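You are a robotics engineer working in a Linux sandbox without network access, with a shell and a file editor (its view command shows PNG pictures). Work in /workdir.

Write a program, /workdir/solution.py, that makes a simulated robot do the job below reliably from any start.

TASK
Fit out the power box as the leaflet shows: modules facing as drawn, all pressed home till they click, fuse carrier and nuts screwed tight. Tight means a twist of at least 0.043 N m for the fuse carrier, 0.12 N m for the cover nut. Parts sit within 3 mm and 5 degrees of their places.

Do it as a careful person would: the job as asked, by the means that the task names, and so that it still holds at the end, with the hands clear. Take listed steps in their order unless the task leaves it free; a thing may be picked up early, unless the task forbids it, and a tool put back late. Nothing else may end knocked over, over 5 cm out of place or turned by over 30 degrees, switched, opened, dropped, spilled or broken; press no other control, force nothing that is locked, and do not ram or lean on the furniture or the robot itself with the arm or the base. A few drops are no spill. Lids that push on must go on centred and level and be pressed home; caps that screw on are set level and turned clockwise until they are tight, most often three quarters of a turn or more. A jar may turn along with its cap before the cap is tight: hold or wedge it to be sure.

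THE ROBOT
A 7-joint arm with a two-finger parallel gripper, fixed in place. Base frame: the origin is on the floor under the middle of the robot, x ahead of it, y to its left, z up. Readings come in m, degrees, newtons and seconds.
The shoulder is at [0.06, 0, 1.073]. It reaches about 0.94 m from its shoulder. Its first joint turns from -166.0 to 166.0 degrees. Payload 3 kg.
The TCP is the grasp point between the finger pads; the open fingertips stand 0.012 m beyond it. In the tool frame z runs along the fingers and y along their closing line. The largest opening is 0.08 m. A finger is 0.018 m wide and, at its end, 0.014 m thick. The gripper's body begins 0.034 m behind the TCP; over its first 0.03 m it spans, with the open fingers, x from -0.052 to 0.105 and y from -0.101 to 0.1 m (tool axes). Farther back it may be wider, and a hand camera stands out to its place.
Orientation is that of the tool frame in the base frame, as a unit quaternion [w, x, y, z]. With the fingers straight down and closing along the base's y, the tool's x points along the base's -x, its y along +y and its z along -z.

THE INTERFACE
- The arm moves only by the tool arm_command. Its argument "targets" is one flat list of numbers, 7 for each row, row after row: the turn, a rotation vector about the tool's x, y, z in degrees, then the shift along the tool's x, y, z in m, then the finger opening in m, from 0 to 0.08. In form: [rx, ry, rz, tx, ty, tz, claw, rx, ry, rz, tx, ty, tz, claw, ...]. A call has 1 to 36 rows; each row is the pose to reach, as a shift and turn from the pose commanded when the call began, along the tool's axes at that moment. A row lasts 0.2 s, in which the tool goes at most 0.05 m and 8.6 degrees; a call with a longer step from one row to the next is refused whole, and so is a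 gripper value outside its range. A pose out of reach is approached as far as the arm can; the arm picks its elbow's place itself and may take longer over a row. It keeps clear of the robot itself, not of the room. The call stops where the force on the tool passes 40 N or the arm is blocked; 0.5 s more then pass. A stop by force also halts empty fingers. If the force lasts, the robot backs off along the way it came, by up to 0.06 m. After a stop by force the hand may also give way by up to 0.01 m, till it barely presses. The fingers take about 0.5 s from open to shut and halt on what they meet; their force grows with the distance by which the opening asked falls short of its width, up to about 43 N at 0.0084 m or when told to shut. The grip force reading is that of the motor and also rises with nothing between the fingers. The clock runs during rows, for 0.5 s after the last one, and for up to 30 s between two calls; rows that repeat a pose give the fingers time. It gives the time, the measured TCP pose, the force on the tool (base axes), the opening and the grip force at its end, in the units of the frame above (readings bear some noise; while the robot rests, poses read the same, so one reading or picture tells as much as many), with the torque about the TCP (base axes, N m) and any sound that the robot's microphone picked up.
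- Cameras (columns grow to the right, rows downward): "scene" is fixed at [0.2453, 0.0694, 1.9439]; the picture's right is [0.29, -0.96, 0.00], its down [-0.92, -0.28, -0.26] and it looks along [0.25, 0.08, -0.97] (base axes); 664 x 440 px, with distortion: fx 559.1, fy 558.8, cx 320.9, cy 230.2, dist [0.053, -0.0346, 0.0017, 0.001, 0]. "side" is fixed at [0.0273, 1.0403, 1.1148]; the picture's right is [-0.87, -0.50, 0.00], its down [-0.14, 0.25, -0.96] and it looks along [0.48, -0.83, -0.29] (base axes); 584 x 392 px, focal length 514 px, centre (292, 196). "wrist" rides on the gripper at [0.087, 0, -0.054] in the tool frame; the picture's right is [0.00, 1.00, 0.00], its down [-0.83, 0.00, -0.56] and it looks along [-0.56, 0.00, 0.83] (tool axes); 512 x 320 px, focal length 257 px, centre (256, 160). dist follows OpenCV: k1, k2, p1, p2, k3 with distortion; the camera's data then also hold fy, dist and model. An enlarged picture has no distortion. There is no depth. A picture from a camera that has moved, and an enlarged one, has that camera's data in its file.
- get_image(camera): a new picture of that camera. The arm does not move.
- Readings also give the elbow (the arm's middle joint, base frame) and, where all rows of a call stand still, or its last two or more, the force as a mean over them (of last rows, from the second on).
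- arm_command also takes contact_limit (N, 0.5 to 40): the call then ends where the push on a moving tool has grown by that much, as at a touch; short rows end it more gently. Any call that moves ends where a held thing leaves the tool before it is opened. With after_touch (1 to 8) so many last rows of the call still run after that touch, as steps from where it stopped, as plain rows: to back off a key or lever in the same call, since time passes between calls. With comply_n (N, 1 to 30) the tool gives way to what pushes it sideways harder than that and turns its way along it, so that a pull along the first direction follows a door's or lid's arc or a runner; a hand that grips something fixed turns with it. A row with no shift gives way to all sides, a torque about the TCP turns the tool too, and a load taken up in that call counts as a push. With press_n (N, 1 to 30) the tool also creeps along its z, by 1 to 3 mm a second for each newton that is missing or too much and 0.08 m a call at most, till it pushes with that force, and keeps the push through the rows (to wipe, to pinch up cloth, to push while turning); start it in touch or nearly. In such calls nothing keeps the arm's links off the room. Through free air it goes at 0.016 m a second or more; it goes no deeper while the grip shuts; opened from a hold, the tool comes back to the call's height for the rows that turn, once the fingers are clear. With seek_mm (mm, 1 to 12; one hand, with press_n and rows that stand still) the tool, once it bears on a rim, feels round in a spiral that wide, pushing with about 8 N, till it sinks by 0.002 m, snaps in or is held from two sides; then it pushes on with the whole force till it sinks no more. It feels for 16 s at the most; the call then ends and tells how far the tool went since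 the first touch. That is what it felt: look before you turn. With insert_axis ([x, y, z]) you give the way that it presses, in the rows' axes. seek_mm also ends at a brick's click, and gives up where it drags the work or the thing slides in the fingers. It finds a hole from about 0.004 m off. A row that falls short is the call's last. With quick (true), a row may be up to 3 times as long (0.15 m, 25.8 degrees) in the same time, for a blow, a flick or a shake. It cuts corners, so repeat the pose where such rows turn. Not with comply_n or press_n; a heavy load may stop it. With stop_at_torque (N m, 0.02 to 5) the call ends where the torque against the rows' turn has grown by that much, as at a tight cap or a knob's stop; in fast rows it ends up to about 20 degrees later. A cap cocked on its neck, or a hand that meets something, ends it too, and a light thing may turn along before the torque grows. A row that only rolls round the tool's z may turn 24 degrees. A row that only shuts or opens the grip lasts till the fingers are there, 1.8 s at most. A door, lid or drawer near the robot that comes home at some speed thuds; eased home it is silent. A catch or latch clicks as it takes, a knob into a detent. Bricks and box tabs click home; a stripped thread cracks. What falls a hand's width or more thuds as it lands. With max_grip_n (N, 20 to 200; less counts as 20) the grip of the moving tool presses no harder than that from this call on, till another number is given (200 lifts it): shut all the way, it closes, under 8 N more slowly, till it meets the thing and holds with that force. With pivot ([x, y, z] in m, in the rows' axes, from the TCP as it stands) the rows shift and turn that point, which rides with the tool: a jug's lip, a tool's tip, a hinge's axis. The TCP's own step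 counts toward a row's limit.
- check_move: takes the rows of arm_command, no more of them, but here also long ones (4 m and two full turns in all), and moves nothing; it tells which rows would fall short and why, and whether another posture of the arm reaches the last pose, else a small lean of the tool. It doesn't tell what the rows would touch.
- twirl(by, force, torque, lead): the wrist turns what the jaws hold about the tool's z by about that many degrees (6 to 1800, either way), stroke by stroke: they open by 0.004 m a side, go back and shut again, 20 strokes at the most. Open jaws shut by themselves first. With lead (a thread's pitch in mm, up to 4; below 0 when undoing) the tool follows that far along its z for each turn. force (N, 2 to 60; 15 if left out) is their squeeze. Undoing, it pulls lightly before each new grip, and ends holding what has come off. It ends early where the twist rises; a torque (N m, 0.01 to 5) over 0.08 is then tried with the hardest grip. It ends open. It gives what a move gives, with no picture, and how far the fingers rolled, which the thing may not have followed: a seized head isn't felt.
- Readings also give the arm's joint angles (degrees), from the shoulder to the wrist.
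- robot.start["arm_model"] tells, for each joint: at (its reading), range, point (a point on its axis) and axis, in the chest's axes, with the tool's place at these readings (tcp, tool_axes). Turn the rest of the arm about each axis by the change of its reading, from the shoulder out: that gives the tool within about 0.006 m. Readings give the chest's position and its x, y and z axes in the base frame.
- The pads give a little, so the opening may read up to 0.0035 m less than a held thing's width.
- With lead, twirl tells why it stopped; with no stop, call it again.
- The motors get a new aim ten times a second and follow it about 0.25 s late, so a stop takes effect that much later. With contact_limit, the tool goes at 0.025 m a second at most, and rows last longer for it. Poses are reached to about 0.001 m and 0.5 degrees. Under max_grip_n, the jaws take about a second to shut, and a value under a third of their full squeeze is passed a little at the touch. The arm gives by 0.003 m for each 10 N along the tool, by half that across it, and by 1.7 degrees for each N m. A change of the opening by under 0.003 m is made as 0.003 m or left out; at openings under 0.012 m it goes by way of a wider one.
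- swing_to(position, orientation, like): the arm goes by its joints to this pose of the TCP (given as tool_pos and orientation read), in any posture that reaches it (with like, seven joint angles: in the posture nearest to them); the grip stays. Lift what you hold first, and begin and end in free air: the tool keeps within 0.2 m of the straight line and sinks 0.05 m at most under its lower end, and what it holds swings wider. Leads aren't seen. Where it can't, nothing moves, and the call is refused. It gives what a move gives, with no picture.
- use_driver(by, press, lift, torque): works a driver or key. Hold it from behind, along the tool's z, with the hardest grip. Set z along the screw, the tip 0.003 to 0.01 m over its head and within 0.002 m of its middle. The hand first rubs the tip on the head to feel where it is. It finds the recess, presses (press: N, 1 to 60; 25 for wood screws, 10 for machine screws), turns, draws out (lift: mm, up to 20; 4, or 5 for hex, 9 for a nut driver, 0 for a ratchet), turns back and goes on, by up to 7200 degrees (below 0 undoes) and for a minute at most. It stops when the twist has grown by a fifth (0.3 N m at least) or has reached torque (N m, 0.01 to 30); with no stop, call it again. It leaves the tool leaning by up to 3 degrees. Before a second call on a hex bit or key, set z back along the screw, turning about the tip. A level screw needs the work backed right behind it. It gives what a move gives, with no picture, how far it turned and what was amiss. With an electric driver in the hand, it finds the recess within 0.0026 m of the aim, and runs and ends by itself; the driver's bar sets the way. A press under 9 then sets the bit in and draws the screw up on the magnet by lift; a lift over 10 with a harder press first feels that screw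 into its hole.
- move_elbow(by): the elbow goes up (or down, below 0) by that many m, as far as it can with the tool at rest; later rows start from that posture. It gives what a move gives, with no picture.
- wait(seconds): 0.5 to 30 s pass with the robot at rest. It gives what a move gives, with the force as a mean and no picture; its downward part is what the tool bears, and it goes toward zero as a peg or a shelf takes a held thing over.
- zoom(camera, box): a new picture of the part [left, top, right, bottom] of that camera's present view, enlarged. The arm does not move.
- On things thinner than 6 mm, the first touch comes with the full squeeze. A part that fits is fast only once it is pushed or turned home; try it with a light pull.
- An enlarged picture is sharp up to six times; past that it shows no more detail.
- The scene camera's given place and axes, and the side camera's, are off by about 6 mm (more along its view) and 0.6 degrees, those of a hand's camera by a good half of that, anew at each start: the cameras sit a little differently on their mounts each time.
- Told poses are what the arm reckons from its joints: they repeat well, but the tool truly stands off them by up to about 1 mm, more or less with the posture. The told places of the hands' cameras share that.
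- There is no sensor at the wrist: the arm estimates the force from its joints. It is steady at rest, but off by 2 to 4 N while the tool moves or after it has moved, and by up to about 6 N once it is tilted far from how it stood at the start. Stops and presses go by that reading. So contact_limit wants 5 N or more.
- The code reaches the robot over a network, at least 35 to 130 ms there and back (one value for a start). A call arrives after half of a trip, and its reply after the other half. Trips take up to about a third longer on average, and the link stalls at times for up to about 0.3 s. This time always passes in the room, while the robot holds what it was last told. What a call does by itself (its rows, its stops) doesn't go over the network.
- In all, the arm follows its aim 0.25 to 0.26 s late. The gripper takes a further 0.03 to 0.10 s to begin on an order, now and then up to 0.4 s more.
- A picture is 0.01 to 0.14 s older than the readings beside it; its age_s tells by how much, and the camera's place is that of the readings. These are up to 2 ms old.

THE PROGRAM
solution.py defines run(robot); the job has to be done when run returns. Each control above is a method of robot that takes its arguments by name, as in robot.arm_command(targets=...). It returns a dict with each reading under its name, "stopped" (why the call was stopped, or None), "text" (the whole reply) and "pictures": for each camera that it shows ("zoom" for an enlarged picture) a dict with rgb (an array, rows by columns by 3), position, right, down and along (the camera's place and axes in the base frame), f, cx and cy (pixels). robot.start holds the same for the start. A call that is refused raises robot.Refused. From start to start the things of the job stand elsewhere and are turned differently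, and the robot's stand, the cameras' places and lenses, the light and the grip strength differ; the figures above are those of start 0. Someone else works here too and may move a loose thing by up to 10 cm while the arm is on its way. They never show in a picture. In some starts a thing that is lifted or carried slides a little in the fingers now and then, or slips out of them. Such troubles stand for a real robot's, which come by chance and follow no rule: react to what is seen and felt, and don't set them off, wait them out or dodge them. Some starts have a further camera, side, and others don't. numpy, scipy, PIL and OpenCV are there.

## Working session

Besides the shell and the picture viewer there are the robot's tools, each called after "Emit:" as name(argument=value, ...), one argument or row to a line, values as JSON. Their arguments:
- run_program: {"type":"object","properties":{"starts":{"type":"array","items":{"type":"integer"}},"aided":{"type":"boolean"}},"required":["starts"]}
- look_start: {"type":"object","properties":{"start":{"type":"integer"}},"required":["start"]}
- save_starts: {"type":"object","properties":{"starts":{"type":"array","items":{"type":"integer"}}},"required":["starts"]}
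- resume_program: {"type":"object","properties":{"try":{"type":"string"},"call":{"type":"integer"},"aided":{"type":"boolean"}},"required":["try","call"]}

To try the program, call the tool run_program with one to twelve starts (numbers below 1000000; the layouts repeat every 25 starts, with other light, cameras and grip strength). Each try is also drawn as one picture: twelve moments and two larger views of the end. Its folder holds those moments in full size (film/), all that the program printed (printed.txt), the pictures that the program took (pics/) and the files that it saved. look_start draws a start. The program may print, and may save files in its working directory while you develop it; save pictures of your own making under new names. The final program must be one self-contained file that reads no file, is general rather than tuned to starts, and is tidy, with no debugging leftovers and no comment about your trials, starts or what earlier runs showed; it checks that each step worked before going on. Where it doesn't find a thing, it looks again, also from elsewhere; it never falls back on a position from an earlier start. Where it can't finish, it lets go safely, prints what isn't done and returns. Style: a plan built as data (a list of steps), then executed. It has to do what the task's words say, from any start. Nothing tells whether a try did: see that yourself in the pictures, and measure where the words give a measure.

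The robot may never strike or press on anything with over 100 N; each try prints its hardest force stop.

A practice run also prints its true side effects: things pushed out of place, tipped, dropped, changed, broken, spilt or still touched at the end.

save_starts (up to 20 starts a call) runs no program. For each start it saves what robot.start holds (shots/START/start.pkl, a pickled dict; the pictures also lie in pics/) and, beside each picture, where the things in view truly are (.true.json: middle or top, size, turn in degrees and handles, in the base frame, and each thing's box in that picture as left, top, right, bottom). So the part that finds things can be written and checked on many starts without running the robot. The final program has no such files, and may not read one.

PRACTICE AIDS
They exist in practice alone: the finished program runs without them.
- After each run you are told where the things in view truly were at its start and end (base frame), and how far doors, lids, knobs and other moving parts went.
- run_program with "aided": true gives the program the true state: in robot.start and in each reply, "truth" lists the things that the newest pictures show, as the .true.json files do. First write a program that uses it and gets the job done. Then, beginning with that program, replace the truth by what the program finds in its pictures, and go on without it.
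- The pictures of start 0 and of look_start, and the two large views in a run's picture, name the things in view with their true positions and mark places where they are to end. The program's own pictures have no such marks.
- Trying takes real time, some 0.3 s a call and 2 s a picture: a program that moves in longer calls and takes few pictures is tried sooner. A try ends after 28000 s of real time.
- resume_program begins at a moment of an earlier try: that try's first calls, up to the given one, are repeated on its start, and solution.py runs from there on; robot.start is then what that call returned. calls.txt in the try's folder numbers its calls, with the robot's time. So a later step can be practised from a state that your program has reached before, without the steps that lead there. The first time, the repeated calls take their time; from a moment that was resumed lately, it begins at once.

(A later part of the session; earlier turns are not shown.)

```bash
cd /workdir; cat parts/a_geometry.py parts/b_arm.py parts/c_shapes.py parts/f_hand.py
```

```text
"""Fits out the power box: finds the parts with the wrist camera, stands them up and mounts them in the leaflet's order.

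Poses are 4 x 4 matrices in the base frame. Lengths are in m, those of shapes in mm, angles in degrees.
"""
from copy import copy
from dataclasses import dataclass
from itertools import product

import cv2
import numpy as np
from numpy.linalg import inv, norm
from scipy.optimize import least_squares
from scipy.spatial.transform import Rotation


class Trouble(Exception):
    """A try at a step went wrong; the step may be tried again."""


class Refusal(Trouble):
    """The robot refused a call."""


# ---------------------------------------------------------------- geometry

def turn(axis, degrees):
    angle = np.radians(np.asarray(degrees, float))
    i, j = (axis + 1) % 3, (axis + 2) % 3
    pose = np.zeros(angle.shape + (4, 4)) + np.eye(4)
    pose[..., i, i] = pose[..., j, j] = np.cos(angle)
    pose[..., j, i], pose[..., i, j] = np.sin(angle), -np.sin(angle)
    return pose


def Rx(degrees):
    return turn(0, degrees)


def Ry(degrees):
    return turn(1, degrees)


def Rz(degrees):
    return turn(2, degrees)


def shift(*xyz):
    vector = np.stack(np.broadcast_arrays(*xyz), -1) if len(xyz) == 3 else np.asarray(xyz[0], float)
    pose = np.zeros(vector.shape[:-1] + (4, 4)) + np.eye(4)
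    pose[..., :3, 3] = vector
    return pose


def up(height):
    return shift(0, 0, height)


def apply(pose, points):
    return np.asarray(points) @ pose[:3, :3].T + pose[:3, 3]


def unit(vectors):
    return vectors / (norm(vectors, axis=-1, keepdims=True) + 1e-12)


def motion(six):
    """The pose for a shift and a rotation vector (radians)."""
    pose = shift(six[:3])
    pose[:3, :3] = Rotation.from_rotvec(six[3:]).as_matrix()
    return pose


def change(start, end):
    """The shift and rotation vector that lead from one pose to another, in the axes of the first."""
    step = inv(start) @ end
    return np.r_[step[:3, 3], Rotation.from_matrix(step[:3, :3]).as_rotvec()]


def apart(start, end):
    """The distance and the angle between two poses."""
    six = change(start, end)
    return norm(six[:3]), np.degrees(norm(six[3:]))


def heading(vector):
    return np.degrees(np.arctan2(vector[..., 1], vector[..., 0]))


def block(low, high):
    """A box between two corners (mm), as a matrix that maps the cube from -1 to 1 onto it."""
    low, high = np.array(low) / 1000, np.array(high) / 1000
    return shift((low + high) / 2) @ np.diag([*abs(high - low) / 2, 1])


def gaps(first, second):
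    """How far each of some blocks is at least from each of some others (below 0 where they overlap)."""
    a, b = np.broadcast_arrays(first[:, None], second[None])
    edges = np.concatenate([a[..., :3, :3], b[..., :3, :3]], -1).swapaxes(-1, -2)
    faces = unit(edges)
    crossed = np.cross(faces[..., :3, None, :], faces[..., None, 3:, :]).reshape(*a.shape[:2], 9, 3)
    axes = np.concatenate([faces, unit(crossed + 1e-9)], -2)
    apart = abs(axes @ (a - b)[..., :3, 3:])[..., 0]
    return (apart - abs(axes @ edges.swapaxes(-1, -2)).sum(-1)).max(-1)


DOWN = Ry(180)


# ---------------------------------------------------------------- the arm

SHOULDER = np.array([0.06, 0.0, 1.073])
LINKS = [shift(a, 0, 0) @ Rx(twist) @ shift(0, 0, d) for a, d, twist in
         [(0, 0, 0), (0, 0, -90), (0, .316, 90), (.0825, 0, 90), (-.0825, .384, -90), (0, 0, 90), (.088, 0, 90)]]
FLANGE = shift(0, 0, .207) @ Rz(135)
SIGN, ZERO = np.array([1, 1, 1, -1, 1, -1, 1]), np.array([0, 0, 0, 0, 0, 180, 45])
LIMITS = np.array([[-164, 164], [-99, 99], [-164, 164], [6, 174], [-164, 164], [-33, 179], [-209, 119]])
CAMERA = shift(.087, 0, -.054) @ Ry(-34.2) @ Rz(90)


def link_frames(joints):
    """The poses of the seven links and of the tool."""
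    frames, pose = [], shift(SHOULDER)
    for link, spin in zip(LINKS, Rz(joints * SIGN + ZERO)):
        pose = pose @ link @ spin
        frames.append(pose)
    return np.array(frames + [pose @ FLANGE])


def postures(pose):
    """Joint angles that give this tool pose, one set for each usable angle of the last joint."""
    q7 = np.arange(-160, 161, 1.5)
    wrist = pose @ inv(FLANGE) @ Rz(-q7) @ inv(LINKS[6])
    reach = np.einsum("nij,ni->nj", wrist[:, :3, :3], wrist[:, :3, 3] - SHOULDER)
    upper, fore = np.hypot(.316, .0825), np.hypot(.384, .0825)
    bend = ((reach ** 2).sum(1) - upper ** 2 - fore ** 2) / (2 * upper * fore)
    q4 = -np.arctan2(.0825, .316) - np.arctan2(.0825, .384) - np.arccos(np.clip(bend, -1, 1))
    across = .0825 * np.cos(q4) + .316 * np.sin(q4) - .0825
    along = .316 * np.cos(q4) - .0825 * np.sin(q4) + .384
    i = np.tile(np.flatnonzero((abs(bend) < 1) & (abs(reach[:, 2]) < abs(across))), 2)
    q5 = np.arcsin(reach[i, 2] / across[i])
    q5[len(i) // 2:] = np.pi - q5[len(i) // 2:]
    q6 = np.arctan2(along[i], across[i] * np.cos(q5)) - np.arctan2(reach[i, 1], reach[i, 0])
    q4, q5, q6 = np.degrees([q4[i], q5, q6])
    arm = wrist[i] @ Rz(-q6) @ Rx(-90) @ Rz(-q5) @ Rx(90) @ Rz(-q4) @ Rx(-90)
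    q1, q2, q3 = heading(arm[:, :, 2]), np.degrees(np.arccos(np.clip(arm[:, 2, 2], -1, 1))), heading(arm[:, 2, :2] * [-1, 1])
    angles = np.vstack([np.c_[q1, q2, q3, q4, q5, q6, q7[i]], np.c_[q1 + 180, -q2, q3 + 180, q4, q5, q6, q7[i]]])
    middle = LIMITS.mean(1)
    joints = ((angles - ZERO) * SIGN - middle + 180) % 360 - 180 + middle
    return joints[((joints > LIMITS[:, 0] + 4) & (joints < LIMITS[:, 1] - 4)).all(1)]


def strain(joints):
    """How awkward a posture is: joints near their limits, the elbow or the wrist turned aside."""
    share = (joints - LIMITS.mean(1)) / (np.ptp(LIMITS, axis=1) / 2)
    return (share ** 8).sum(-1) + 2 * share[..., 2] ** 2 + share[..., 4] ** 2


def posture(pose, like=None):
    """The easiest posture for a tool pose, or the one nearest to another; None if it is out of reach."""
    options = postures(pose)
    if len(options):
        return options[np.argmin(strain(options) if like is None else norm(options - like, axis=1))]


# ---------------------------------------------------------------- shapes

def rect(width, length, z, x=0, y=0):
    return np.array([[x + a * width / 2, y + b * length / 2, z] for a, b in ((-1, -1), (1, -1), (1, 1), (-1, 1))])


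def disc(diameter, z, x=0, y=0, corners=24):
    angle = np.arange(corners) * 2 * np.pi / corners
    return np.c_[x + diameter / 2 * np.cos(angle), y + diameter / 2 * np.sin(angle), np.full(corners, z)]


class Solid:
    """A convex piece lofted through rings (bottom first); a single ring is a flat marking."""

    def __init__(self, paint, *rings, rounding=0.0):
        rings = np.array(rings, float) / 1000
        ahead = np.roll(rings, -1, 1)
        self.paint, self.rounding, self.flat = paint, rounding / 1000, len(rings) == 1
        self.points = rings.reshape(-1, 3)
        ends = rings[[0, -1]]
        bottom, top = unit(np.cross(ends[:, 1] - ends[:, 0], ends[:, 2] - ends[:, 1]))
        sides = unit(np.cross(ahead[:-1] - rings[:-1], rings[1:] - rings[:-1]))
        row = np.ones((1,) + rings.shape[1:])
        bands = np.concatenate([row * (bottom if self.flat else -bottom), sides, row * top])
        around = np.stack([rings, ahead, bands[:-1], bands[1:]], 2)
        upward = np.stack([rings[:-1], rings[1:], sides, np.roll(sides, 1, 1)], 2)
        self.edges = np.concatenate([around, upward]).reshape(-1, 4, 3)     # two ends and two face normals each
        walls = unit(np.cross(ahead - rings, top)) if self.flat else sides
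        self.normals = np.vstack([top, -bottom, walls.reshape(-1, 3)])
        self.offsets = (self.normals @ self.points.T).max(1) + self.rounding + 1e-5

    def distance(self, eye, rays, shrink=0.0):
        """After how many of their lengths some rays meet the piece (infinite where they miss it), and its normals there."""
        rate = rays @ self.normals.T
        share = (self.offsets - shrink - self.normals @ eye) / np.where(abs(rate) < 1e-12, 1e-12, rate)
        enter, leave = np.where(rate < 0, share, 0), np.where(rate >= 0, share, np.inf).min(1)
        return np.where(enter.max(1) < leave, enter.max(1), np.inf), self.normals[enter.argmax(1)]

    def moved(self, pose):
        solid, turned_by = copy(self), pose[:3, :3].T
        solid.points, solid.normals = apply(pose, self.points), self.normals @ turned_by
        solid.edges = np.concatenate([apply(pose, self.edges[:, :2]), self.edges[:, 2:] @ turned_by], 1)
        solid.offsets = self.offsets + solid.normals @ pose[:3, 3]
        return solid

    def hides(self, eye, points):
        return np.zeros(len(points), bool) if self.flat else self.distance(eye, points - eye, 0.0004)[0] < 1


def slab(paint, width, length, low, high, rounding=0.0):
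    size = width - 2 * rounding, length - 2 * rounding
    return Solid(paint, rect(*size, low + rounding), rect(*size, high - rounding), rounding=rounding)


def turned(paint, *profile, x=0):
    """A round piece from (diameter, height) pairs."""
    return Solid(paint, *[disc(diameter, z, x) for diameter, z in profile])


def module(width, paint, *details):
    body = Solid("body", rect(width - 8.7, 32.3, -20), rect(width - 5.1, 35.9, -16), rect(width - 5.1, 35.9, 0))
    return [body, slab(paint, width, 45, 0, 12, rounding=1), *details]


def cap(paint, *profile):
    return [turned(paint, *profile), Solid("black", disc(6, -0.05)[::-1])]


def rocker(paint, mark):
    def sloping(ring):
        return ring + np.outer(ring[:, 1], [0, 0, 0.083])
    return [Solid(paint, rect(16.6, 35.1, 11), sloping(rect(16.6, 35.1, 13.45)), rounding=0.6),
            Solid(mark, sloping(rect(8, 3.2, 14.2, y=-13.5)))]


FACE = 12.3
BACK_ROW = [shift(x, .039, 0) for x in (-.069, -.0345, 0, .0345, .069)]
FRONT_ROW = [shift((i - 3.5) * .023, -.039, 0) for i in range(8)]
STUDS = [shift(x, 0, 0) for x in (-.108, .108)]
SLOTS = [Solid("black", rect(width, 36.2, 0.05, *place[:2, 3] * 1000))
         for place, width in zip(BACK_ROW + FRONT_ROW, [40.2, 17.2] * 2 + [40.2] + [17.2] * 8)]
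BOX_TOP = [Solid("metal", rect(243.3, 163.2, 0)), *SLOTS]
BOX_HEIGHT = 0.045
TABLE = rect(1.2, 0.7, -BOX_HEIGHT, y=0.095)        # its corners, from the box that is screwed to it

SHAPES = {
    "socket": module(45, "white", *[Solid("black", disc(d, FACE, x, y)) for d, x, y in ((8.6, 0, 11), (6.3, 9.5, -9), (6.3, -9.5, -9))]),
    "dimmer": module(45, "white", *[Solid("black", disc(1.9, FACE, *Rz(a)[:2, 0] * 18, 8)) for a in range(-30, 211, 40)],
                     turned("metal", (6, 12), (6, 19.6), (4.4, 21))),
    "switch": module(22, "white", *rocker("white", "red")),
    "main switch": module(22, "red", *rocker("red", "white")),
    "fuse": module(22, "gloss", Solid("black", disc(6.8, 12.1))),
    "blank": module(22, "grey"),
    "lamp": module(22, "green", turned("white", (6, 12), (6, 16.6), (4.4, 18))),
    "charger": module(22, "blue", *[Solid(paint, rect(w, h, z, y=y)) for y in (8.5, -8.5)
                                    for paint, w, h, z in (("black", 13, 6, FACE), ("white", 10.3, 2.3, FACE + .1))]),
    "data": module(22, "yellow", Solid("black", rect(12.9, 9.8, FACE, y=2.3)), Solid("black", rect(6, 4.4, FACE, y=-5))),
    "carrier": [turned("black", (14.8, 0), (16, 0.6), (16, 15.4), (14.8, 16)), turned("white", (4.2, -22), (6, -20.5), (6, 0))],
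    "lens": cap("orange", (13.5, 0), (13.5, 7.8), (12.9, 11.3), (7, 12.5)),
    "knob": cap("grey", (23.4, 0), (23.4, 8.8), (22.3, 14.8), (12, 15.8)),
    "nut": cap("brass", (17.5, 0), (17.5, 10.6), (16.2, 13.8), (8, 14.8)),
    "cover": [slab("cream", 244, 164, 0, 8), *[Solid("gap", rect(185.2, 46.8, 8.05, y=y)) for y in (39, -39)],
              *[Solid("black", disc(5.5, 8.05, x)) for x in (108, -108)], slab("cream", 98, 12, 8, 26)],
    "cover's bars": [Solid("cream", rect(w, h, 0, x, y), rect(w, h, 8, x, y)) for w, h, x, y in
                     ((244, 20, 0, 72), (244, 32, 0, 0), (244, 20, 0, -72), (30, 164, 107, 0), (30, 164, -107, 0))],
    "rack": [slab("wood", 230, 44, -28, 0, rounding=1), Solid("black", disc(7.5, 0.05))],
    "box": [slab("metal", 244, 164, -45, 0), *SLOTS, slab("metal", 292, 24, -45, -42), slab("metal", 278, 10, -42, -39),
            *[turned("metal", (5, 0), (5, 17), x=x) for x in (-108, 108)]],
    "leaflet": [Solid("gap", rect(420, 297, -4, y=148.5), rect(420, 297, 0, y=148.5))],
    "easel": [Solid("gap", rect(424, 190, 0, y=98), rect(424, 190, 6, y=98))],
    "finger": [Solid("gap", rect(18, 14, -6, y=7), rect(18, 14, 12, y=7)),
               Solid("gap", rect(22, 19, -34, y=17.5), rect(22, 19, -6, y=17.5))],
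}
BLOCKS = {kind: np.array([block(s.points.min(0) * 1000 - s.rounding * 1000, s.points.max(0) * 1000 + s.rounding * 1000)
                          for s in solids if not s.flat]) for kind, solids in SHAPES.items()}
CORNERS = {kind: np.vstack([s.points + s.rounding * np.sign(s.points - s.points.mean(0)) for s in solids if not s.flat])
           for kind, solids in SHAPES.items()}

SQUARE = ("socket", "dimmer")
NARROW = ("blank", "switch", "main switch", "fuse", "lamp", "charger", "data")
CAPS = ("lens", "knob", "nut")
ROUND = ("carrier", *CAPS)


@dataclass(eq=False)
class Thing:
    kind: str
    pose: np.ndarray
    likelihood: float = 0.0
    mounted: bool = False

    @property
    def solids(self):
        return SHAPES[self.kind]

    @property
    def blocks(self):
        return self.pose @ BLOCKS[self.kind]

    @property
    def corners(self):
        return apply(self.pose, CORNERS[self.kind])

    @property
    def middle(self):
        return apply(self.pose, (CORNERS[self.kind].min(0) + CORNERS[self.kind].max(0)) / 2)

    @property
    def floor(self):
        return self.corners[:, 2].min()

    @property
    def radius(self):
        return norm(self.corners - self.middle, axis=1).max()

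    @property
    def tilt(self):
        return np.degrees(np.arccos(np.clip(self.pose[2, 2], -1, 1)))


def resting(kind, turned_by):
    """A thing's pose, turned so, with its middle over the origin and its lowest point at height 0."""
    thing = Thing(kind, turned_by)
    return shift(*-thing.middle[:2], -thing.floor) @ turned_by


def fingers(tool, opening):
    return [Thing("finger", tool @ Rz(side) @ shift(0, opening / 2, 0)) for side in (0, 180)]


# ---------------------------------------------------------------- moving

ROBOT_BLOCKS = [    # which of link_frames carries it, a block, and how far the robot stands out round that
    (3, block((-85, -2, -2), (2, 71, 58)), .062), (4, block((-2, -2, -215), (2, 78, 1)), .06), (5, block((0, -8, 0), (88, 38, 10)), .05),
    (7, block((-46, -88, -158), (46, 88, -102)), .002), (7, block((-20, -101, -125), (20, 101, -34)), .004),
    (7, block((-52, -18, -82), (-25, 18, -44)), .003), (7, block((25, -6, -98), (81, 6, -69)), .002),
    (7, CAMERA @ block((-15, -7, -24), (15, 20, 4)), .002),
]
ROOM_BLOCKS = np.array([    # from the box: the table, the wall, and whatever stands on the benches to both sides
    block((-1500, -255, -100), (1500, 445, -45)), block((-1500, 445, -100), (1500, 500, 1500)),
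    block((660, -255, -100), (1500, 445, 75)), block((-1500, -255, -100), (-660, 445, 75)),
])


def arm_gap(joints, obstacles):
    """How near the robot, without its fingers, comes to some blocks in a posture."""
    frames = link_frames(joints)
    blocks = np.array([frames[index] @ shape for index, shape, _ in ROBOT_BLOCKS])
    return (gaps(blocks, obstacles).min(1) - [padding for _, _, padding in ROBOT_BLOCKS]).min()


def blocks_of(things):
    return np.concatenate([thing.blocks for thing in things])


class Arm:
    """The robot's controls, in terms of poses."""

    def __init__(self, robot):
        self.robot, self.reading = robot, robot.start
        self.opening, self.heard = robot.start["width"], ""
        self.idle = self.force      # the force that was last read in free air

    @property
    def pose(self):
        pose = shift(self.reading["tool_pos"])
        pose[:3, :3] = Rotation.from_quat(np.roll(self.reading["orientation"], -1)).as_matrix()
        return pose

    @property
    def joints(self):
        return np.array(self.reading["joint angles"])

    @property
    def width(self):
        return self.reading["width"]

    @property
    def force(self):
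        return np.array(self.reading["wrist_force"])

    def call(self, control, **arguments):
        try:
            self.reading = getattr(self.robot, control)(**arguments)
        except self.robot.Refused as refusal:
            raise Refusal(f"{control} was refused: {refusal}") from refusal
        self.heard += str(self.reading.get("heard") or "")
        return self.reading["stopped"]

    def move(self, pose, step=0.03, rest=0, **options):
        """Goes straight to a pose, in rows of some length, and rests for some more; tells why it was stopped, if so."""
        six = change(self.pose, pose)
        count = int(np.clip(np.ceil(max(norm(six[:3]) / step, np.degrees(norm(six[3:])) / 6)), 1, 36 - rest))
        shares = [*np.arange(1, count + 1) / count, *[1] * rest]
        rows = [[*np.degrees(six[3:]) * share, *six[:3] * share, self.opening] for share in shares]
        return self.call("arm_command", targets=np.ravel(rows).tolist(), **options)

    def glide(self, pose, **options):
        """A move that is to meet nothing."""
        if stopped := self.move(pose, **options):
            raise Trouble(f"the hand was stopped: {stopped}")

    def touch(self, pose, step=0.002):
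        """Goes from free air towards a pose until it meets something."""
        self.idle = self.force
        self.move(pose, step, contact_limit=7)

    def ease(self):
        """Takes the push off the tool."""
        for _ in range(4):
            push = self.force - self.idle
            if norm(push) < 4:
                break
            self.move(shift(push * [1.2e-4, 1.2e-4, 3e-4]) @ self.pose, rest=1)

    def twirl(self, by, torque, lead):
        """Turns what is between the jaws, and leaves them open; tells whether it took the torque."""
        stopped = self.call("twirl", by=by, force=40, torque=torque, lead=lead)
        self.opening = self.width
        if stopped and "twist" not in stopped:
            raise Trouble(f"the turning was stopped: {stopped}")
        return bool(stopped)

    def grip(self, opening):
        self.opening = float(np.clip(opening, 0, 0.08))
        self.move(self.pose)

    def swing(self, joints):
        """Goes by the joints, in halves where the tool would leave the straight line by much or the robot asks for it."""
        halfway, turning = (self.joints + joints) / 2, abs(joints - self.joints).max()
        start, middle, end = self.pose, link_frames(halfway)[-1], link_frames(joints)[-1]
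        if norm((middle - (start + end) / 2)[:3, 3]) < 0.12 and middle[2, 3] > min(start[2, 3], end[2, 3]) - 0.025 and turning < 150:
            try:
                stopped = self.call("swing_to", position=end[:3, 3].tolist(), like=joints.tolist(),
                                    orientation=np.roll(Rotation.from_matrix(end[:3, :3]).as_quat(), 1).tolist())
            except Refusal:
                if turning < 15:
                    raise
            else:
                if stopped:
                    raise Trouble(f"the hand was stopped: {stopped}")
                return
        self.swing(halfway)
        self.swing(joints)

    def picture(self, middle=None, half=160):
        """The wrist camera's picture, or the part of it that reaches half so many pixels up and down from a middle."""
        if middle is None:
            return self.robot.get_image(camera="wrist")["pictures"]["wrist"]
        half = np.clip(half, 27, 160) * np.array([1.6, 1])
        middle = np.clip(middle, half, [512, 320] - half)
        return self.robot.zoom(camera="wrist", box=np.r_[middle - half, middle + half].tolist())["pictures"]["zoom"]
```

```bash
cd /workdir; cat parts/g_bench.py
```

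```text
# ---------------------------------------------------------------- the bench and what is on it

FINDABLE = {"carrier": 350, "lens": 250, "nut": 300, "knob": 400, "cover": 9000, "rack": 12000,      # least likelihoods
            **dict.fromkeys(NARROW, 800), **dict.fromkeys(SQUARE, 1400)}


def aim(point, yaw, pitch, distance):
    """The tool pose from which the wrist camera sees a point just over its picture's middle."""
    return shift(point) @ Rz(yaw) @ DOWN @ Ry(pitch) @ shift(-apply(CAMERA, unit(np.array([0, -.175, 1])) * distance))


def raised(pose, lift):
    """A pose higher up and nearer to the middle of the arm's reach."""
    outward = (pose[:3, 3] - SHOULDER) * [1, 1, 0]
    return shift(unit(outward) * np.clip(0.5 - norm(outward), -lift, lift)) @ up(lift) @ pose


class Bench:
    """Knows where things are, looks for them, and moves the hand among them."""

    def __init__(self, arm, kinds):
        self.arm, self.wanted = arm, list(kinds)
        self.mount, self.tint = np.eye(4), np.zeros(3)
        self.box, self.things = None, []
        self.held = None        # a Thing whose pose is in the tool frame
        self.level = np.eye(4)  # axes, in the tool frame, that were level when it was picked up

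    @property
    def table(self):
        return self.box[2, 3] - BOX_HEIGHT

    def others(self, thing=None):
        return [other for other in self.things if other is not thing]

    def screens(self, thing=None):
        return self.others(thing) + fingers(self.arm.pose, self.arm.width)

    def obstacles(self, thing=None):
        return np.concatenate([self.box @ ROOM_BLOCKS, blocks_of(self.others(thing))])

    def view(self, point=None, radius=0.0):
        """The wrist camera's view, enlarged to some radius round a point if one is given."""
        if point is None:
            return balance(View(self.arm.picture(), self.mount), self.tint)
        local = apply(inv(self.arm.pose @ CAMERA @ self.mount), point)
        picture = self.arm.picture(local[:2] / local[2] * 257 + [256, 160], radius / local[2] * 257)
        return balance(View(picture, self.mount), self.tint)

    def is_free(self, route):
        """Whether the robot and what it holds keep their distance from everything on a way through some postures."""
        obstacles = self.obstacles()
        carried = blocks_of(fingers(np.eye(4), self.arm.width) + [self.held] * bool(self.held))
        way = np.vstack([np.linspace(a, b, int(abs(b - a).max() / 3) + 2) for a, b in zip(route, route[1:])])
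        room = np.array([min(arm_gap(q, obstacles), gaps(link_frames(q)[-1] @ carried, obstacles).min()) for q in way])
        from_ends = [room[end] - 0.003 + 0.001 * abs(way - way[end]).max(1) for end in (0, -1)]
        return (room > np.minimum(np.minimum(*from_ends), 0.02)).all()

    def travel(self, pose, like=None):
        """Swings the tool to a pose in free air, as low as is safe."""
        start, goal = self.arm.joints, posture(pose, like)
        if goal is None:
            raise Trouble("a pose is out of reach")
        routes = [[goal]]
        for lift in (0.05, 0.12, 0.2, 0.32):
            first, last = posture(raised(self.arm.pose, lift), start), posture(raised(pose, lift), goal)
            routes += [[first, goal], [last, goal], [first, last, goal]]
        for route in routes:
            if all(joints is not None for joints in route) and self.is_free([start, *route]):
                for joints in route:
                    self.arm.swing(joints)
                return
        raise Trouble("there is no free way to a pose")

    def can_travel(self, pose):
        try:
            self.travel(pose)
        except Trouble:
            return False
        return True

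    def locate_box(self):
        """Looks round for the box, then measures it and the camera's mount from several sides."""
        facing = heading(self.arm.pose[:3, 3] - SHOULDER)
        for azimuth in sorted((-80, -45, 0, 45, 80), key=lambda a: abs(a - facing) + 200 * (abs(a) > 45)):
            ahead = shift(*SHOULDER[:2], 0) @ Rz(azimuth)
            self.arm.swing(posture(ahead @ shift(.38, 0, 1.2) @ DOWN @ Ry(5)))
            box, likeness = find_box(self.view(), ahead @ shift(.55, 0, .785) @ Rz(-90), 0.4, np.arange(-90, 91, 3))
            if likeness > 0.7:
                break
        else:
            raise Trouble("the box is not to be seen")
        self.box, sightings = box, []
        self.things = [Thing("box", box, mounted=True)]
        self.things += [Thing("leaflet", box @ shift(x, 0.09, -BOX_HEIGHT) @ Rx(60)) for x in (-0.2, 0.2)]     # where it could be
        for yaw, pitch in ((0, -10), (-70, 35), (90, -5), (90, 45), (-60, 0), (0, 30), (50, 20)):
            if len(sightings) < 4 and self.can_travel(aim(box[:3, 3], heading(box[:3, 3] - SHOULDER) + yaw, pitch, 0.32)):
                view = View(self.arm.picture([256, 115], 115), self.mount)
                seen, _ = find_box(view, self.box, 0.025, np.arange(-4, 5))
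                seen, quality = refine(BOX_TOP, seen, view, [.01] * 3 + [.05] * 3, (5, 4, 3, 2, 2))
                if quality > 0.5:
                    sightings.append((view.told, inv(view.pose) @ seen))
                    self.mount, self.box, error = calibrate(sightings, self.box)
        if len(sightings) < 3 or error > 0.003:
            raise Trouble("the views of the box don't agree")
        self.things[0].pose = self.box

    def lookout(self, x, y):
        """The tool pose for a wide view of the table from over a place (from the box), with its near edge at the top."""
        outward = (apply(self.box, [x, y, 0]) - SHOULDER) * [1, 1, 0]
        eye = SHOULDER * [1, 1, 0] + unit(outward) * np.clip(norm(outward), 0.27, 0.53) + [0, 0, self.table + 0.58]
        lean = np.degrees(np.arctan2(-0.275 - apply(inv(self.box), eye)[1], 0.58)) + 32
        return shift(eye) @ Rz(heading(self.box[:, 1])) @ DOWN @ Ry(34.2 - lean) @ shift(-CAMERA[:3, 3])

    def locate_leaflet(self):
        """Also takes the table's colour, by which all other colours are judged."""
        self.travel(self.lookout(0, -0.16))
        view = self.view()
        self.tint += np.median(sample(view.tints, view.project(apply(self.box, patch([0, 0, -BOX_HEIGHT], .24, .02)))[None])[0], 0)
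        self.things[1:] = find_leaflet(self.view(), self.box, self.things[:1] + fingers(self.arm.pose, self.arm.width))

    def note(self, thing):
        """Takes in a thing that was seen, if it is likely enough; of each kind only as many stay as the job has."""
        if thing.likelihood < FINDABLE[thing.kind]:
            return False
        self.things.append(thing)
        kinds = ("fuse", "blank") if thing.kind in ("fuse", "blank") else (thing.kind,)
        alike = [other for other in self.things if other.kind in kinds and not other.mounted]
        if len(alike) > max(sum(map(self.wanted.count, kinds)), 1):
            self.things.remove(min(alike, key=lambda other: other.likelihood))
        return thing in self.things

    def scan(self, x, least):
        """Finds what lies on the part of the table round some x; least is how odd a spot has to be for a closer look."""
        wide, tried = self.view(), []
        for kind in ("cover", "rack"):
            if kind in (*self.wanted, "rack") and not any(thing.kind == kind for thing in self.things):
                thing = find_flat(kind, wide, apply(self.box, patch([x, 0, -BOX_HEIGHT], 0.27, 0.006)), self.screens())
                if self.note(thing) and kind == "rack":
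                    self.scan_rack(thing)
        while len(tried) < 30:
            pixel, oddness = oddest_spot(wide, self.box, self.screens(), tried)
            if oddness < least:
                break
            tried.append(pixel)
            spot = wide.on_level(pixel, self.table + 0.015)
            if abs(apply(inv(self.box), spot)[0] - x) < 0.42:
                self.note(recognise(self.view(spot, 0.06), spot - [0, 0, 0.015], 0.026, self.wanted, self.screens()))

    def scan_rack(self, rack):
        for x in (-0.09, -0.045, 0.045, 0.09):
            if set(CAPS) & set(self.wanted):
                spot = apply(rack.pose, [x, 0, 0])
                self.note(recognise(self.view(spot, 0.04), spot, 0.012, set(CAPS) & set(self.wanted), self.screens(), 1))

    def survey(self, aside=0.0, least=0.75):
        """Forgets the loose things and finds them anew, from three lookouts that are moved aside by so much."""
        self.arm.grip(0.08)
        known = [thing for thing in self.things if not thing.mounted]
        for x in (0.36, 0, -0.36):
            if self.can_travel(self.lookout(x + aside, abs(aside) - 0.16)):
                self.things = [thing for thing in self.things if thing not in known]
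                self.scan(x + aside, least)

    def look_round(self):
        self.locate_box()
        self.locate_leaflet()
        self.survey()

    def loose(self, kind):
        """The loose part of a kind that is nearest to the robot; looks again, also from elsewhere, if none is known."""
        alike = ("fuse", "blank") if kind in ("fuse", "blank") else (kind,)
        for search_again in ((0.0, 0.75), (0.12, 0.5), (-0.12, 0.35), None):
            parts = [thing for thing in self.things if thing.kind in alike and not thing.mounted]
            parts = [thing for thing in parts if thing.kind == kind or thing.tilt > 20]
            if parts:
                return min(parts, key=lambda thing: (thing.kind != kind, norm(thing.middle - SHOULDER)))
            if search_again:
                self.survey(*search_again)
        raise Trouble(f"the {kind} is not to be found")

    def observe(self, part):
        """Looks closely at a loose part; gives it as it lies now, or None, forgetting it, if it isn't there."""
        view, others = self.view(part.middle, part.radius + 0.022), self.screens(part)
        spot = np.r_[part.middle[:2], part.floor]
        if part.kind == "cover":
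            seen = likeliest([Thing("cover", fit(part.solids, part.pose, view, others, (.004, .004, .0001, .002, .002, .03), (6, 4, 2, 0)))], view, others)
        else:
            kinds = next(family for family, _ in FAMILIES if part.kind in family)
            on_rack = part.kind in CAPS and part.tilt < 10 and spot[2] > self.table + 0.02
            seen = recognise(view, spot, 0.014, set(kinds) & set(self.wanted), others, 1 if on_rack else None)
        self.things.remove(part)
        return seen if self.note(seen) else None
```

```bash
cd /workdir; cat parts/h_handling.py
```

```text
# ---------------------------------------------------------------- taking and setting down

HOVER = 0.09
GRIP_HEIGHTS = {**dict.fromkeys(NARROW + SQUARE, .0135), "carrier": .015, "lens": .0145, "knob": .015, "nut": .018, "cover": .0255}


@dataclass
class Grasp:
    """A way to take a part: the tool's pose, what the jaws will span at least and at most, and the posture over it."""
    tool: np.ndarray
    least: float
    width: float
    opening: float
    above: np.ndarray
    cost: float


def pitch_of(tool):
    """By how much the tool leans about its closing line; above 0 the camera's side is the high one."""
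    return np.degrees(np.arctan2(tool[2, 0], -tool[2, 2]))


def span_along(thing, axis):
    """Where along an axis the gripped piece of a thing begins and ends."""
    pieces = thing.solids[-1:] if thing.kind == "cover" else thing.solids
    ends = [apply(thing.pose, piece.points) @ axis + side * piece.rounding for piece in pieces for side in (-1, 1)]
    return np.concatenate(ends).min(), np.concatenate(ends).max()


def upright_grips(kind):
    """The tool's poses, from a part, in which it is mounted."""
    aside = 0.015 if kind == "cover" else 0     # so that the ends of its windows are in view
    return up(GRIP_HEIGHTS[kind]) @ Rz(np.arange(0, 360, 15 if kind in ROUND else 180)) @ DOWN @ shift(aside, 0, 0)


def shortfall(kind, in_hand):
    """How far over its seat a part that is held so has to stay, for the fingertips to go no lower than is right."""
    return max(GRIP_HEIGHTS[kind] - 0.013 - min(finger.floor for finger in fingers(inv(in_hand), 0.03)), 0)


def over_floor(tool, floor):
    """A tool pose, raised as far as its fingertips need to clear a floor."""
    return up(max(floor + 0.0025 - fingers(tool, 0)[0].floor, 0)) @ tool


def grip_lines(part):
    """The nearly level lines along which the jaws can shut on a part: each one's heading, a point on it, and a cost."""
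    centre = apply(part.pose, [0, 0, {"cover": .021, "carrier": .008}.get(part.kind, .007)])
    lines = [(part.pose[:3, 1], centre, 0)]
    if part.kind != "cover":
        lines += [(part.pose[:3, 0], centre, 0), (part.pose[:3, 2], part.middle, 1)]
    if part.kind in ROUND and not 25 < part.tilt < 155:
        lines += [((part.pose @ Rz(yaw))[:3, 0], centre, 0) for yaw in (30, 60, 120, 150)]
    return [(heading(axis), point, cost) for axis, point, cost in lines if abs(axis[2]) < 0.35]


def leaning_grips(part):
    """Tool poses with the jaws flat on two opposite sides of a part, at various leans, each with a cost."""
    return [(over_floor(shift(point) @ Rz(line + side) @ DOWN @ Ry(pitch) @ up(-0.003), part.floor), cost)
            for line, point, cost in grip_lines(part) for side in (-90, 90) for pitch in (0, 15, -15, 25, -25, 35, -35, 45, 52, 60)]


def makeshift_grips(part):
    """As leaning_grips, for a part that is hard to get at: askew, high up on it or off its middle."""
    lines = grip_lines(part)
    centre, top = lines[0][1] if part.kind == "cover" else part.middle, part.corners[:, 2].max()
    for yaw in np.arange(0, 360, 9) + (lines[0][0] if lines else 0):
        askew = min([abs((yaw - line) % 180 - 90) for line, _, _ in lines], default=0)
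        asides = (0,) if askew > 14 else (0, -.03, .03) if part.kind == "cover" else (0, -.009, .009)
        for aside, pitch, high in product(asides, (0, 15, -15, 30, -30, 42, 52, 60), (0, 1)):
            if askew < 10 or part.kind != "cover":
                tool = shift(centre) @ Rz(yaw) @ shift(aside, 0, 0) @ DOWN @ Ry(pitch) @ up(-0.005)
                floor = max(part.floor, top - 0.015) if high else part.floor
                yield over_floor(tool, floor), (askew / 25) ** 2 + 0.7 * bool(aside) + 0.7 * high


def rests(kind):
    """How a part can be turned to rest on the table, the ways that are nearest to upright first."""
    upright, lying = [np.eye(4)], [*Ry([90, -90])] if kind in ROUND else [*Ry([81, -81]), *Rx([75, -75])]
    return {"cover": upright, "carrier": lying}.get(kind, upright + lying)


def can_rest(in_hand, rest):
    """Whether the hand is clear of the table when what it holds so is turned as a rest says."""
    tool = rest @ inv(in_hand)
    return abs(tool[2, 1]) < 0.3 and -40 < pitch_of(tool) < 62


class Handler(Bench):
    """Picks parts up, and turns them over on the table until they can be taken the way that they are mounted."""

    def approach(self, tool, opening, part=None, nearest=0.0005):
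        """The posture over a tool pose from which the hand comes straight down to it, and its cost; None if it can't."""
        joints = posture(tool)
        above = None if joints is None else posture(up(HOVER) @ tool, joints)
        if above is None or abs(above - joints).max() > 45:
            return None
        obstacles = self.obstacles(part)
        hand = min(arm_gap(joints, obstacles), arm_gap(above, obstacles))
        tips = gaps(blocks_of(fingers(tool, opening)), obstacles[1:]).min()
        if hand > nearest and tips > 0.0005:
            return above, (strain(joints) + strain(above)) / 2 + 0.01 / (hand + 0.005) + 0.004 / (tips + 0.003) + 2 * (1 + tool[2, 2]) ** 2
        return None

    def grasp(self, part, tool, cost, firm):
        """The Grasp for a tool pose, centred between the part's sides; None if there is no room for it."""
        closing = tool[:3, 1]
        low, high = span_along(part, closing)
        tool, width = shift(closing * ((low + high) / 2 - tool[:3, 3] @ closing)) @ tool, high - low
        for slack, tight in ((0.014, 0), (0.007, 1)):
            if width + slack <= 0.08 and (way := self.approach(tool, width + slack, part, 0.0005 if firm else -0.003)):
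                turning = apart(self.arm.pose, tool)[1]
                cost += way[1] + tight + 0.7 * (turning > 12) + turning / 300
                return Grasp(tool, width - 0.006 if firm else 0.008, width, width + slack, way[0], cost)
        return None

    def grasps(self, part, grips, firm=True):
        return sorted(filter(None, (self.grasp(part, *grip, firm) for grip in grips)), key=lambda grasp: grasp.cost)

    def delivery(self, kind, in_hand, width, place):
        """For a part that is held so: its pose at its place, the posture over it and the cost; None if there is none."""
        turns = range(0, 360, 15) if kind in ROUND else (0,) if kind in ("socket", "dimmer", "switch", "main switch", "data") else (0, 180)
        short = up(shortfall(kind, in_hand) + 0.001)
        ways = [(place @ Rz(yaw), self.approach(short @ place @ Rz(yaw) @ inv(in_hand), width + 0.008)) for yaw in turns]
        return min(((pose, *way) for pose, way in ways if way), key=lambda option: option[2], default=None)

    def final_grasp(self, part, place):
        """The best Grasp with which a part can go straight to its place; None if there is none."""
        tools = shift(part.pose[:3, 3]) @ Rz(heading(part.pose[:, 0])) @ upright_grips(part.kind) if part.tilt < 12 else []
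        grips = leaning_grips(part) if part.kind == "carrier" and part.tilt < 135 else [(tool, 0) for tool in tools]
        options = []
        for grasp in self.grasps(part, grips):
            if len(options) < 6 and (way := self.delivery(part.kind, inv(grasp.tool) @ part.pose, grasp.width, place)):
                options.append((grasp.cost + way[2], grasp))
        return min(options, key=lambda option: option[0], default=(0, None))[1]

    def open_spots(self, part):
        """Some places on the table, well within reach, with much room round them and not far from the part."""
        spots = apply(self.box, [[x, y, -BOX_HEIGHT] for x in np.arange(-.5, .51, .025) for y in np.arange(-.175, .3, .025)])
        room = gaps(shift(spots) @ block((-1, -1, 1), (1, 1, 60)), blocks_of(self.others(part))).min(1) - part.radius
        reach = norm((spots - SHOULDER)[:, :2], axis=1)
        way = norm(spots - part.middle, axis=1) + norm(spots - self.box[:3, 3], axis=1)
        cost = 0.04 / np.clip(room, 1e-4, 0.09) + 8 * np.maximum(abs(reach - 0.5) - 0.1, 0) + way
        chosen = []
        for i in np.argsort(cost):
            if room[i] > 0.01 and len(chosen) < 4 and all(norm(spots[i] - spot) > 0.06 for spot in chosen):
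                chosen.append(spots[i])
        return chosen

    def outlook(self, part):
        """The cost of standing a part up from where it lies."""
        if part.tilt < 12:
            return 0
        grips = [grip for grip in leaning_grips(part) if can_rest(inv(grip[0]) @ part.pose, np.eye(4))]
        return min([grasp.cost for grasp in self.grasps(part, grips)], default=10)

    def landings(self, part, in_hand, width, rest, like):
        """The ways to set a part that is held so down in a rest, from a posture like this: each one's cost and pose."""
        rest = resting(part.kind, rest)
        for rank, spot in enumerate(self.open_spots(part)):
            for yaw in heading(spot - SHOULDER) - heading((rest @ inv(in_hand))[:, 1]) + 90 + np.arange(-120, 211, 30):
                pose = shift(spot) @ Rz(yaw) @ rest
                if way := self.approach(pose @ inv(in_hand), width + 0.014, part):
                    yield way[1] + 0.2 * rank + abs(way[0] - like).max() / 150 + self.outlook(Thing(part.kind, pose)), pose

    def regrasp(self, part):
        """A Grasp, and a pose on the open table to set the part down in: as nearly upright as one move can make it."""
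        grasps, ways = self.grasps(part, leaning_grips(part)), [*rests(part.kind), part.pose]
        if not grasps:
            grasps, ways = self.grasps(part, makeshift_grips(part), firm=False), [part.pose]
        for rest in ways:
            options = []
            for grasp in grasps:
                if len(options) < 50 and can_rest(inv(grasp.tool) @ part.pose, rest):
                    options += [(grasp.cost + cost, grasp, pose) for cost, pose in
                                self.landings(part, inv(grasp.tool) @ part.pose, grasp.width, rest, grasp.above)]
            if options:
                return min(options, key=lambda option: option[0])[1:]
        raise Trouble(f"there is no way to take the {part.kind}")

    def pick(self, part, grasp):
        """From over the part: comes down on it, grips it and lifts it."""
        self.arm.opening = grasp.opening
        self.arm.glide(up(0.04) @ grasp.tool)
        self.arm.touch(grasp.tool, 0.004)
        if apart(self.arm.pose, grasp.tool)[0] > 0.005:
            raise Trouble(f"the hand met something on its way down to the {part.kind}")
        self.arm.grip(0)
        if not grasp.least < self.arm.width < grasp.width + 0.003:
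            raise Trouble(f"the jaws missed the {part.kind}")
        self.things.remove(part)
        self.held = Thing(part.kind, inv(self.arm.pose) @ part.pose)
        self.held.pose[1, 3] = (inv(grasp.tool) @ part.pose)[1, 3]
        self.level = Ry(-pitch_of(grasp.tool))
        self.arm.glide(up(HOVER) @ self.arm.pose, step=0.02)

    def check_hold(self):
        if self.arm.width < 0.007:
            raise Trouble(f"the {self.held.kind} has left the hand")

    def look_in_hand(self, view):
        """Measures how the part sits between the jaws; it may have slid along the pads or turned on them."""
        tool, held, screens = self.arm.pose, self.held, fingers(self.arm.pose, self.arm.width)
        self.check_hold()
        before, scale = tool @ held.pose, view.scale(apply(tool, held.middle))

        def fitted(guess, rise):
            return refine(held.solids, guess, view, (.002, .001, rise, .015, .08, .015), [2 * scale, 1.2 * scale, 2.5, 2], screens, tool @ self.level)[0]

        def merit(pose):
            distance, angle = apart(before, pose)
            return edge_gain(held.solids, pose, view, screens) - 800 * distance - 0.3 * angle

        turns = shift(-tool[:3, 3]) @ tool @ Ry(np.arange(-24, 25, 4)) @ shift(-held.middle) @ held.pose
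        spots = apply(tool, patch([0, 0, 0], 0.01, 0.001)[:, [0, 2, 1]] + held.middle)
        hits = search(held.solids, turns, spots, view, edge_maps(view.image, scale), screens)
        pose = max((fitted(guess, 0.002) for guess in [before, *[pose for _, pose in hits[:3]]]), key=merit)
        if held.kind in ROUND:      # too small to tell its distance by its size, unless it has plainly slid
            unmoved = fitted(before, 1e-5)
            if apart(before, unmoved)[0] < 0.002 and merit(unmoved) > merit(pose) - 12:
                pose = unmoved
        held.pose = inv(tool) @ pose

    def hand_view(self):
        picture = self.arm.picture() if self.held.kind == "cover" else self.arm.picture([256, 225], 95)
        return balance(View(picture, self.mount), self.tint)

    def let_go(self, slack):
        """Takes the push off, opens the jaws by some slack if they are on something, and draws straight up."""
        self.arm.ease()
        if slack and self.arm.width > 0.003:
            self.arm.grip(self.arm.width + slack)
        self.held = None
        self.arm.glide(up(HOVER) @ self.arm.pose, step=0.02)

    def set_down(self, pose):
        """Sets the held part down in a pose on the table and draws back."""
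        self.travel(up(HOVER) @ pose @ inv(self.held.pose))
        self.check_hold()
        tool, part = pose @ inv(self.held.pose), Thing(self.held.kind, pose, np.inf)
        self.arm.glide(up(0.022) @ tool, rest=1)
        self.arm.touch(up(-0.005) @ tool)
        self.let_go(0.014)
        self.things.append(part)
        return part

    def withdraw(self):
        """From wherever a trouble has left the hand: raises it, and puts what it still holds on the open table."""
        if self.held and self.arm.width < 0.007:
            self.held = None
        if self.box is None:
            return
        if not self.held and self.arm.opening < self.arm.width - 0.003:
            self.arm.ease()
            self.arm.grip(self.arm.width + 0.008)
        self.arm.glide(up(max(self.box[2, 3] + 0.11 - self.arm.pose[2, 3], 0)) @ self.arm.pose, step=0.01)
        if self.held:
            self.look_in_hand(self.hand_view())
            part = Thing(self.held.kind, self.arm.pose @ self.held.pose)
            for rest in [*rests(part.kind), DOWN @ self.held.pose]:
                if can_rest(self.held.pose, rest) and (ways := list(self.landings(part, self.held.pose, self.arm.width, rest, self.arm.joints))):
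                    self.set_down(min(ways, key=lambda way: way[0])[1])
                    return
            raise Trouble(f"there is nowhere to put the {part.kind}")

    def stand_clear(self):
        if self.box is not None:
            self.withdraw()
            self.travel(self.lookout(0, -0.16))

    def fetch(self, kind, place):
        """Ends with a part of this kind in the hand, held so that it can go to its place."""
        part = None
        for _ in range(12):
            fresh = part is not None and part.kind == kind
            part = part if fresh else self.loose(kind)
            grasp, rest = self.final_grasp(part, place), None
            if grasp is None:
                grasp, rest = self.regrasp(part)
            distance, angle = apart(self.arm.pose, up(HOVER) @ grasp.tool)
            if distance > 0.025 or angle > 12:
                self.travel(up(HOVER) @ grasp.tool, grasp.above)
            elif fresh:
                self.pick(part, grasp)
                if rest is None:
                    return
                part = self.set_down(rest)
            part = self.observe(part)
            if part and part.tilt > 20 and {kind, part.kind} == {"fuse", "blank"}:
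                part.kind = kind
        raise Trouble(f"the {kind} could not be brought into the hand")
```

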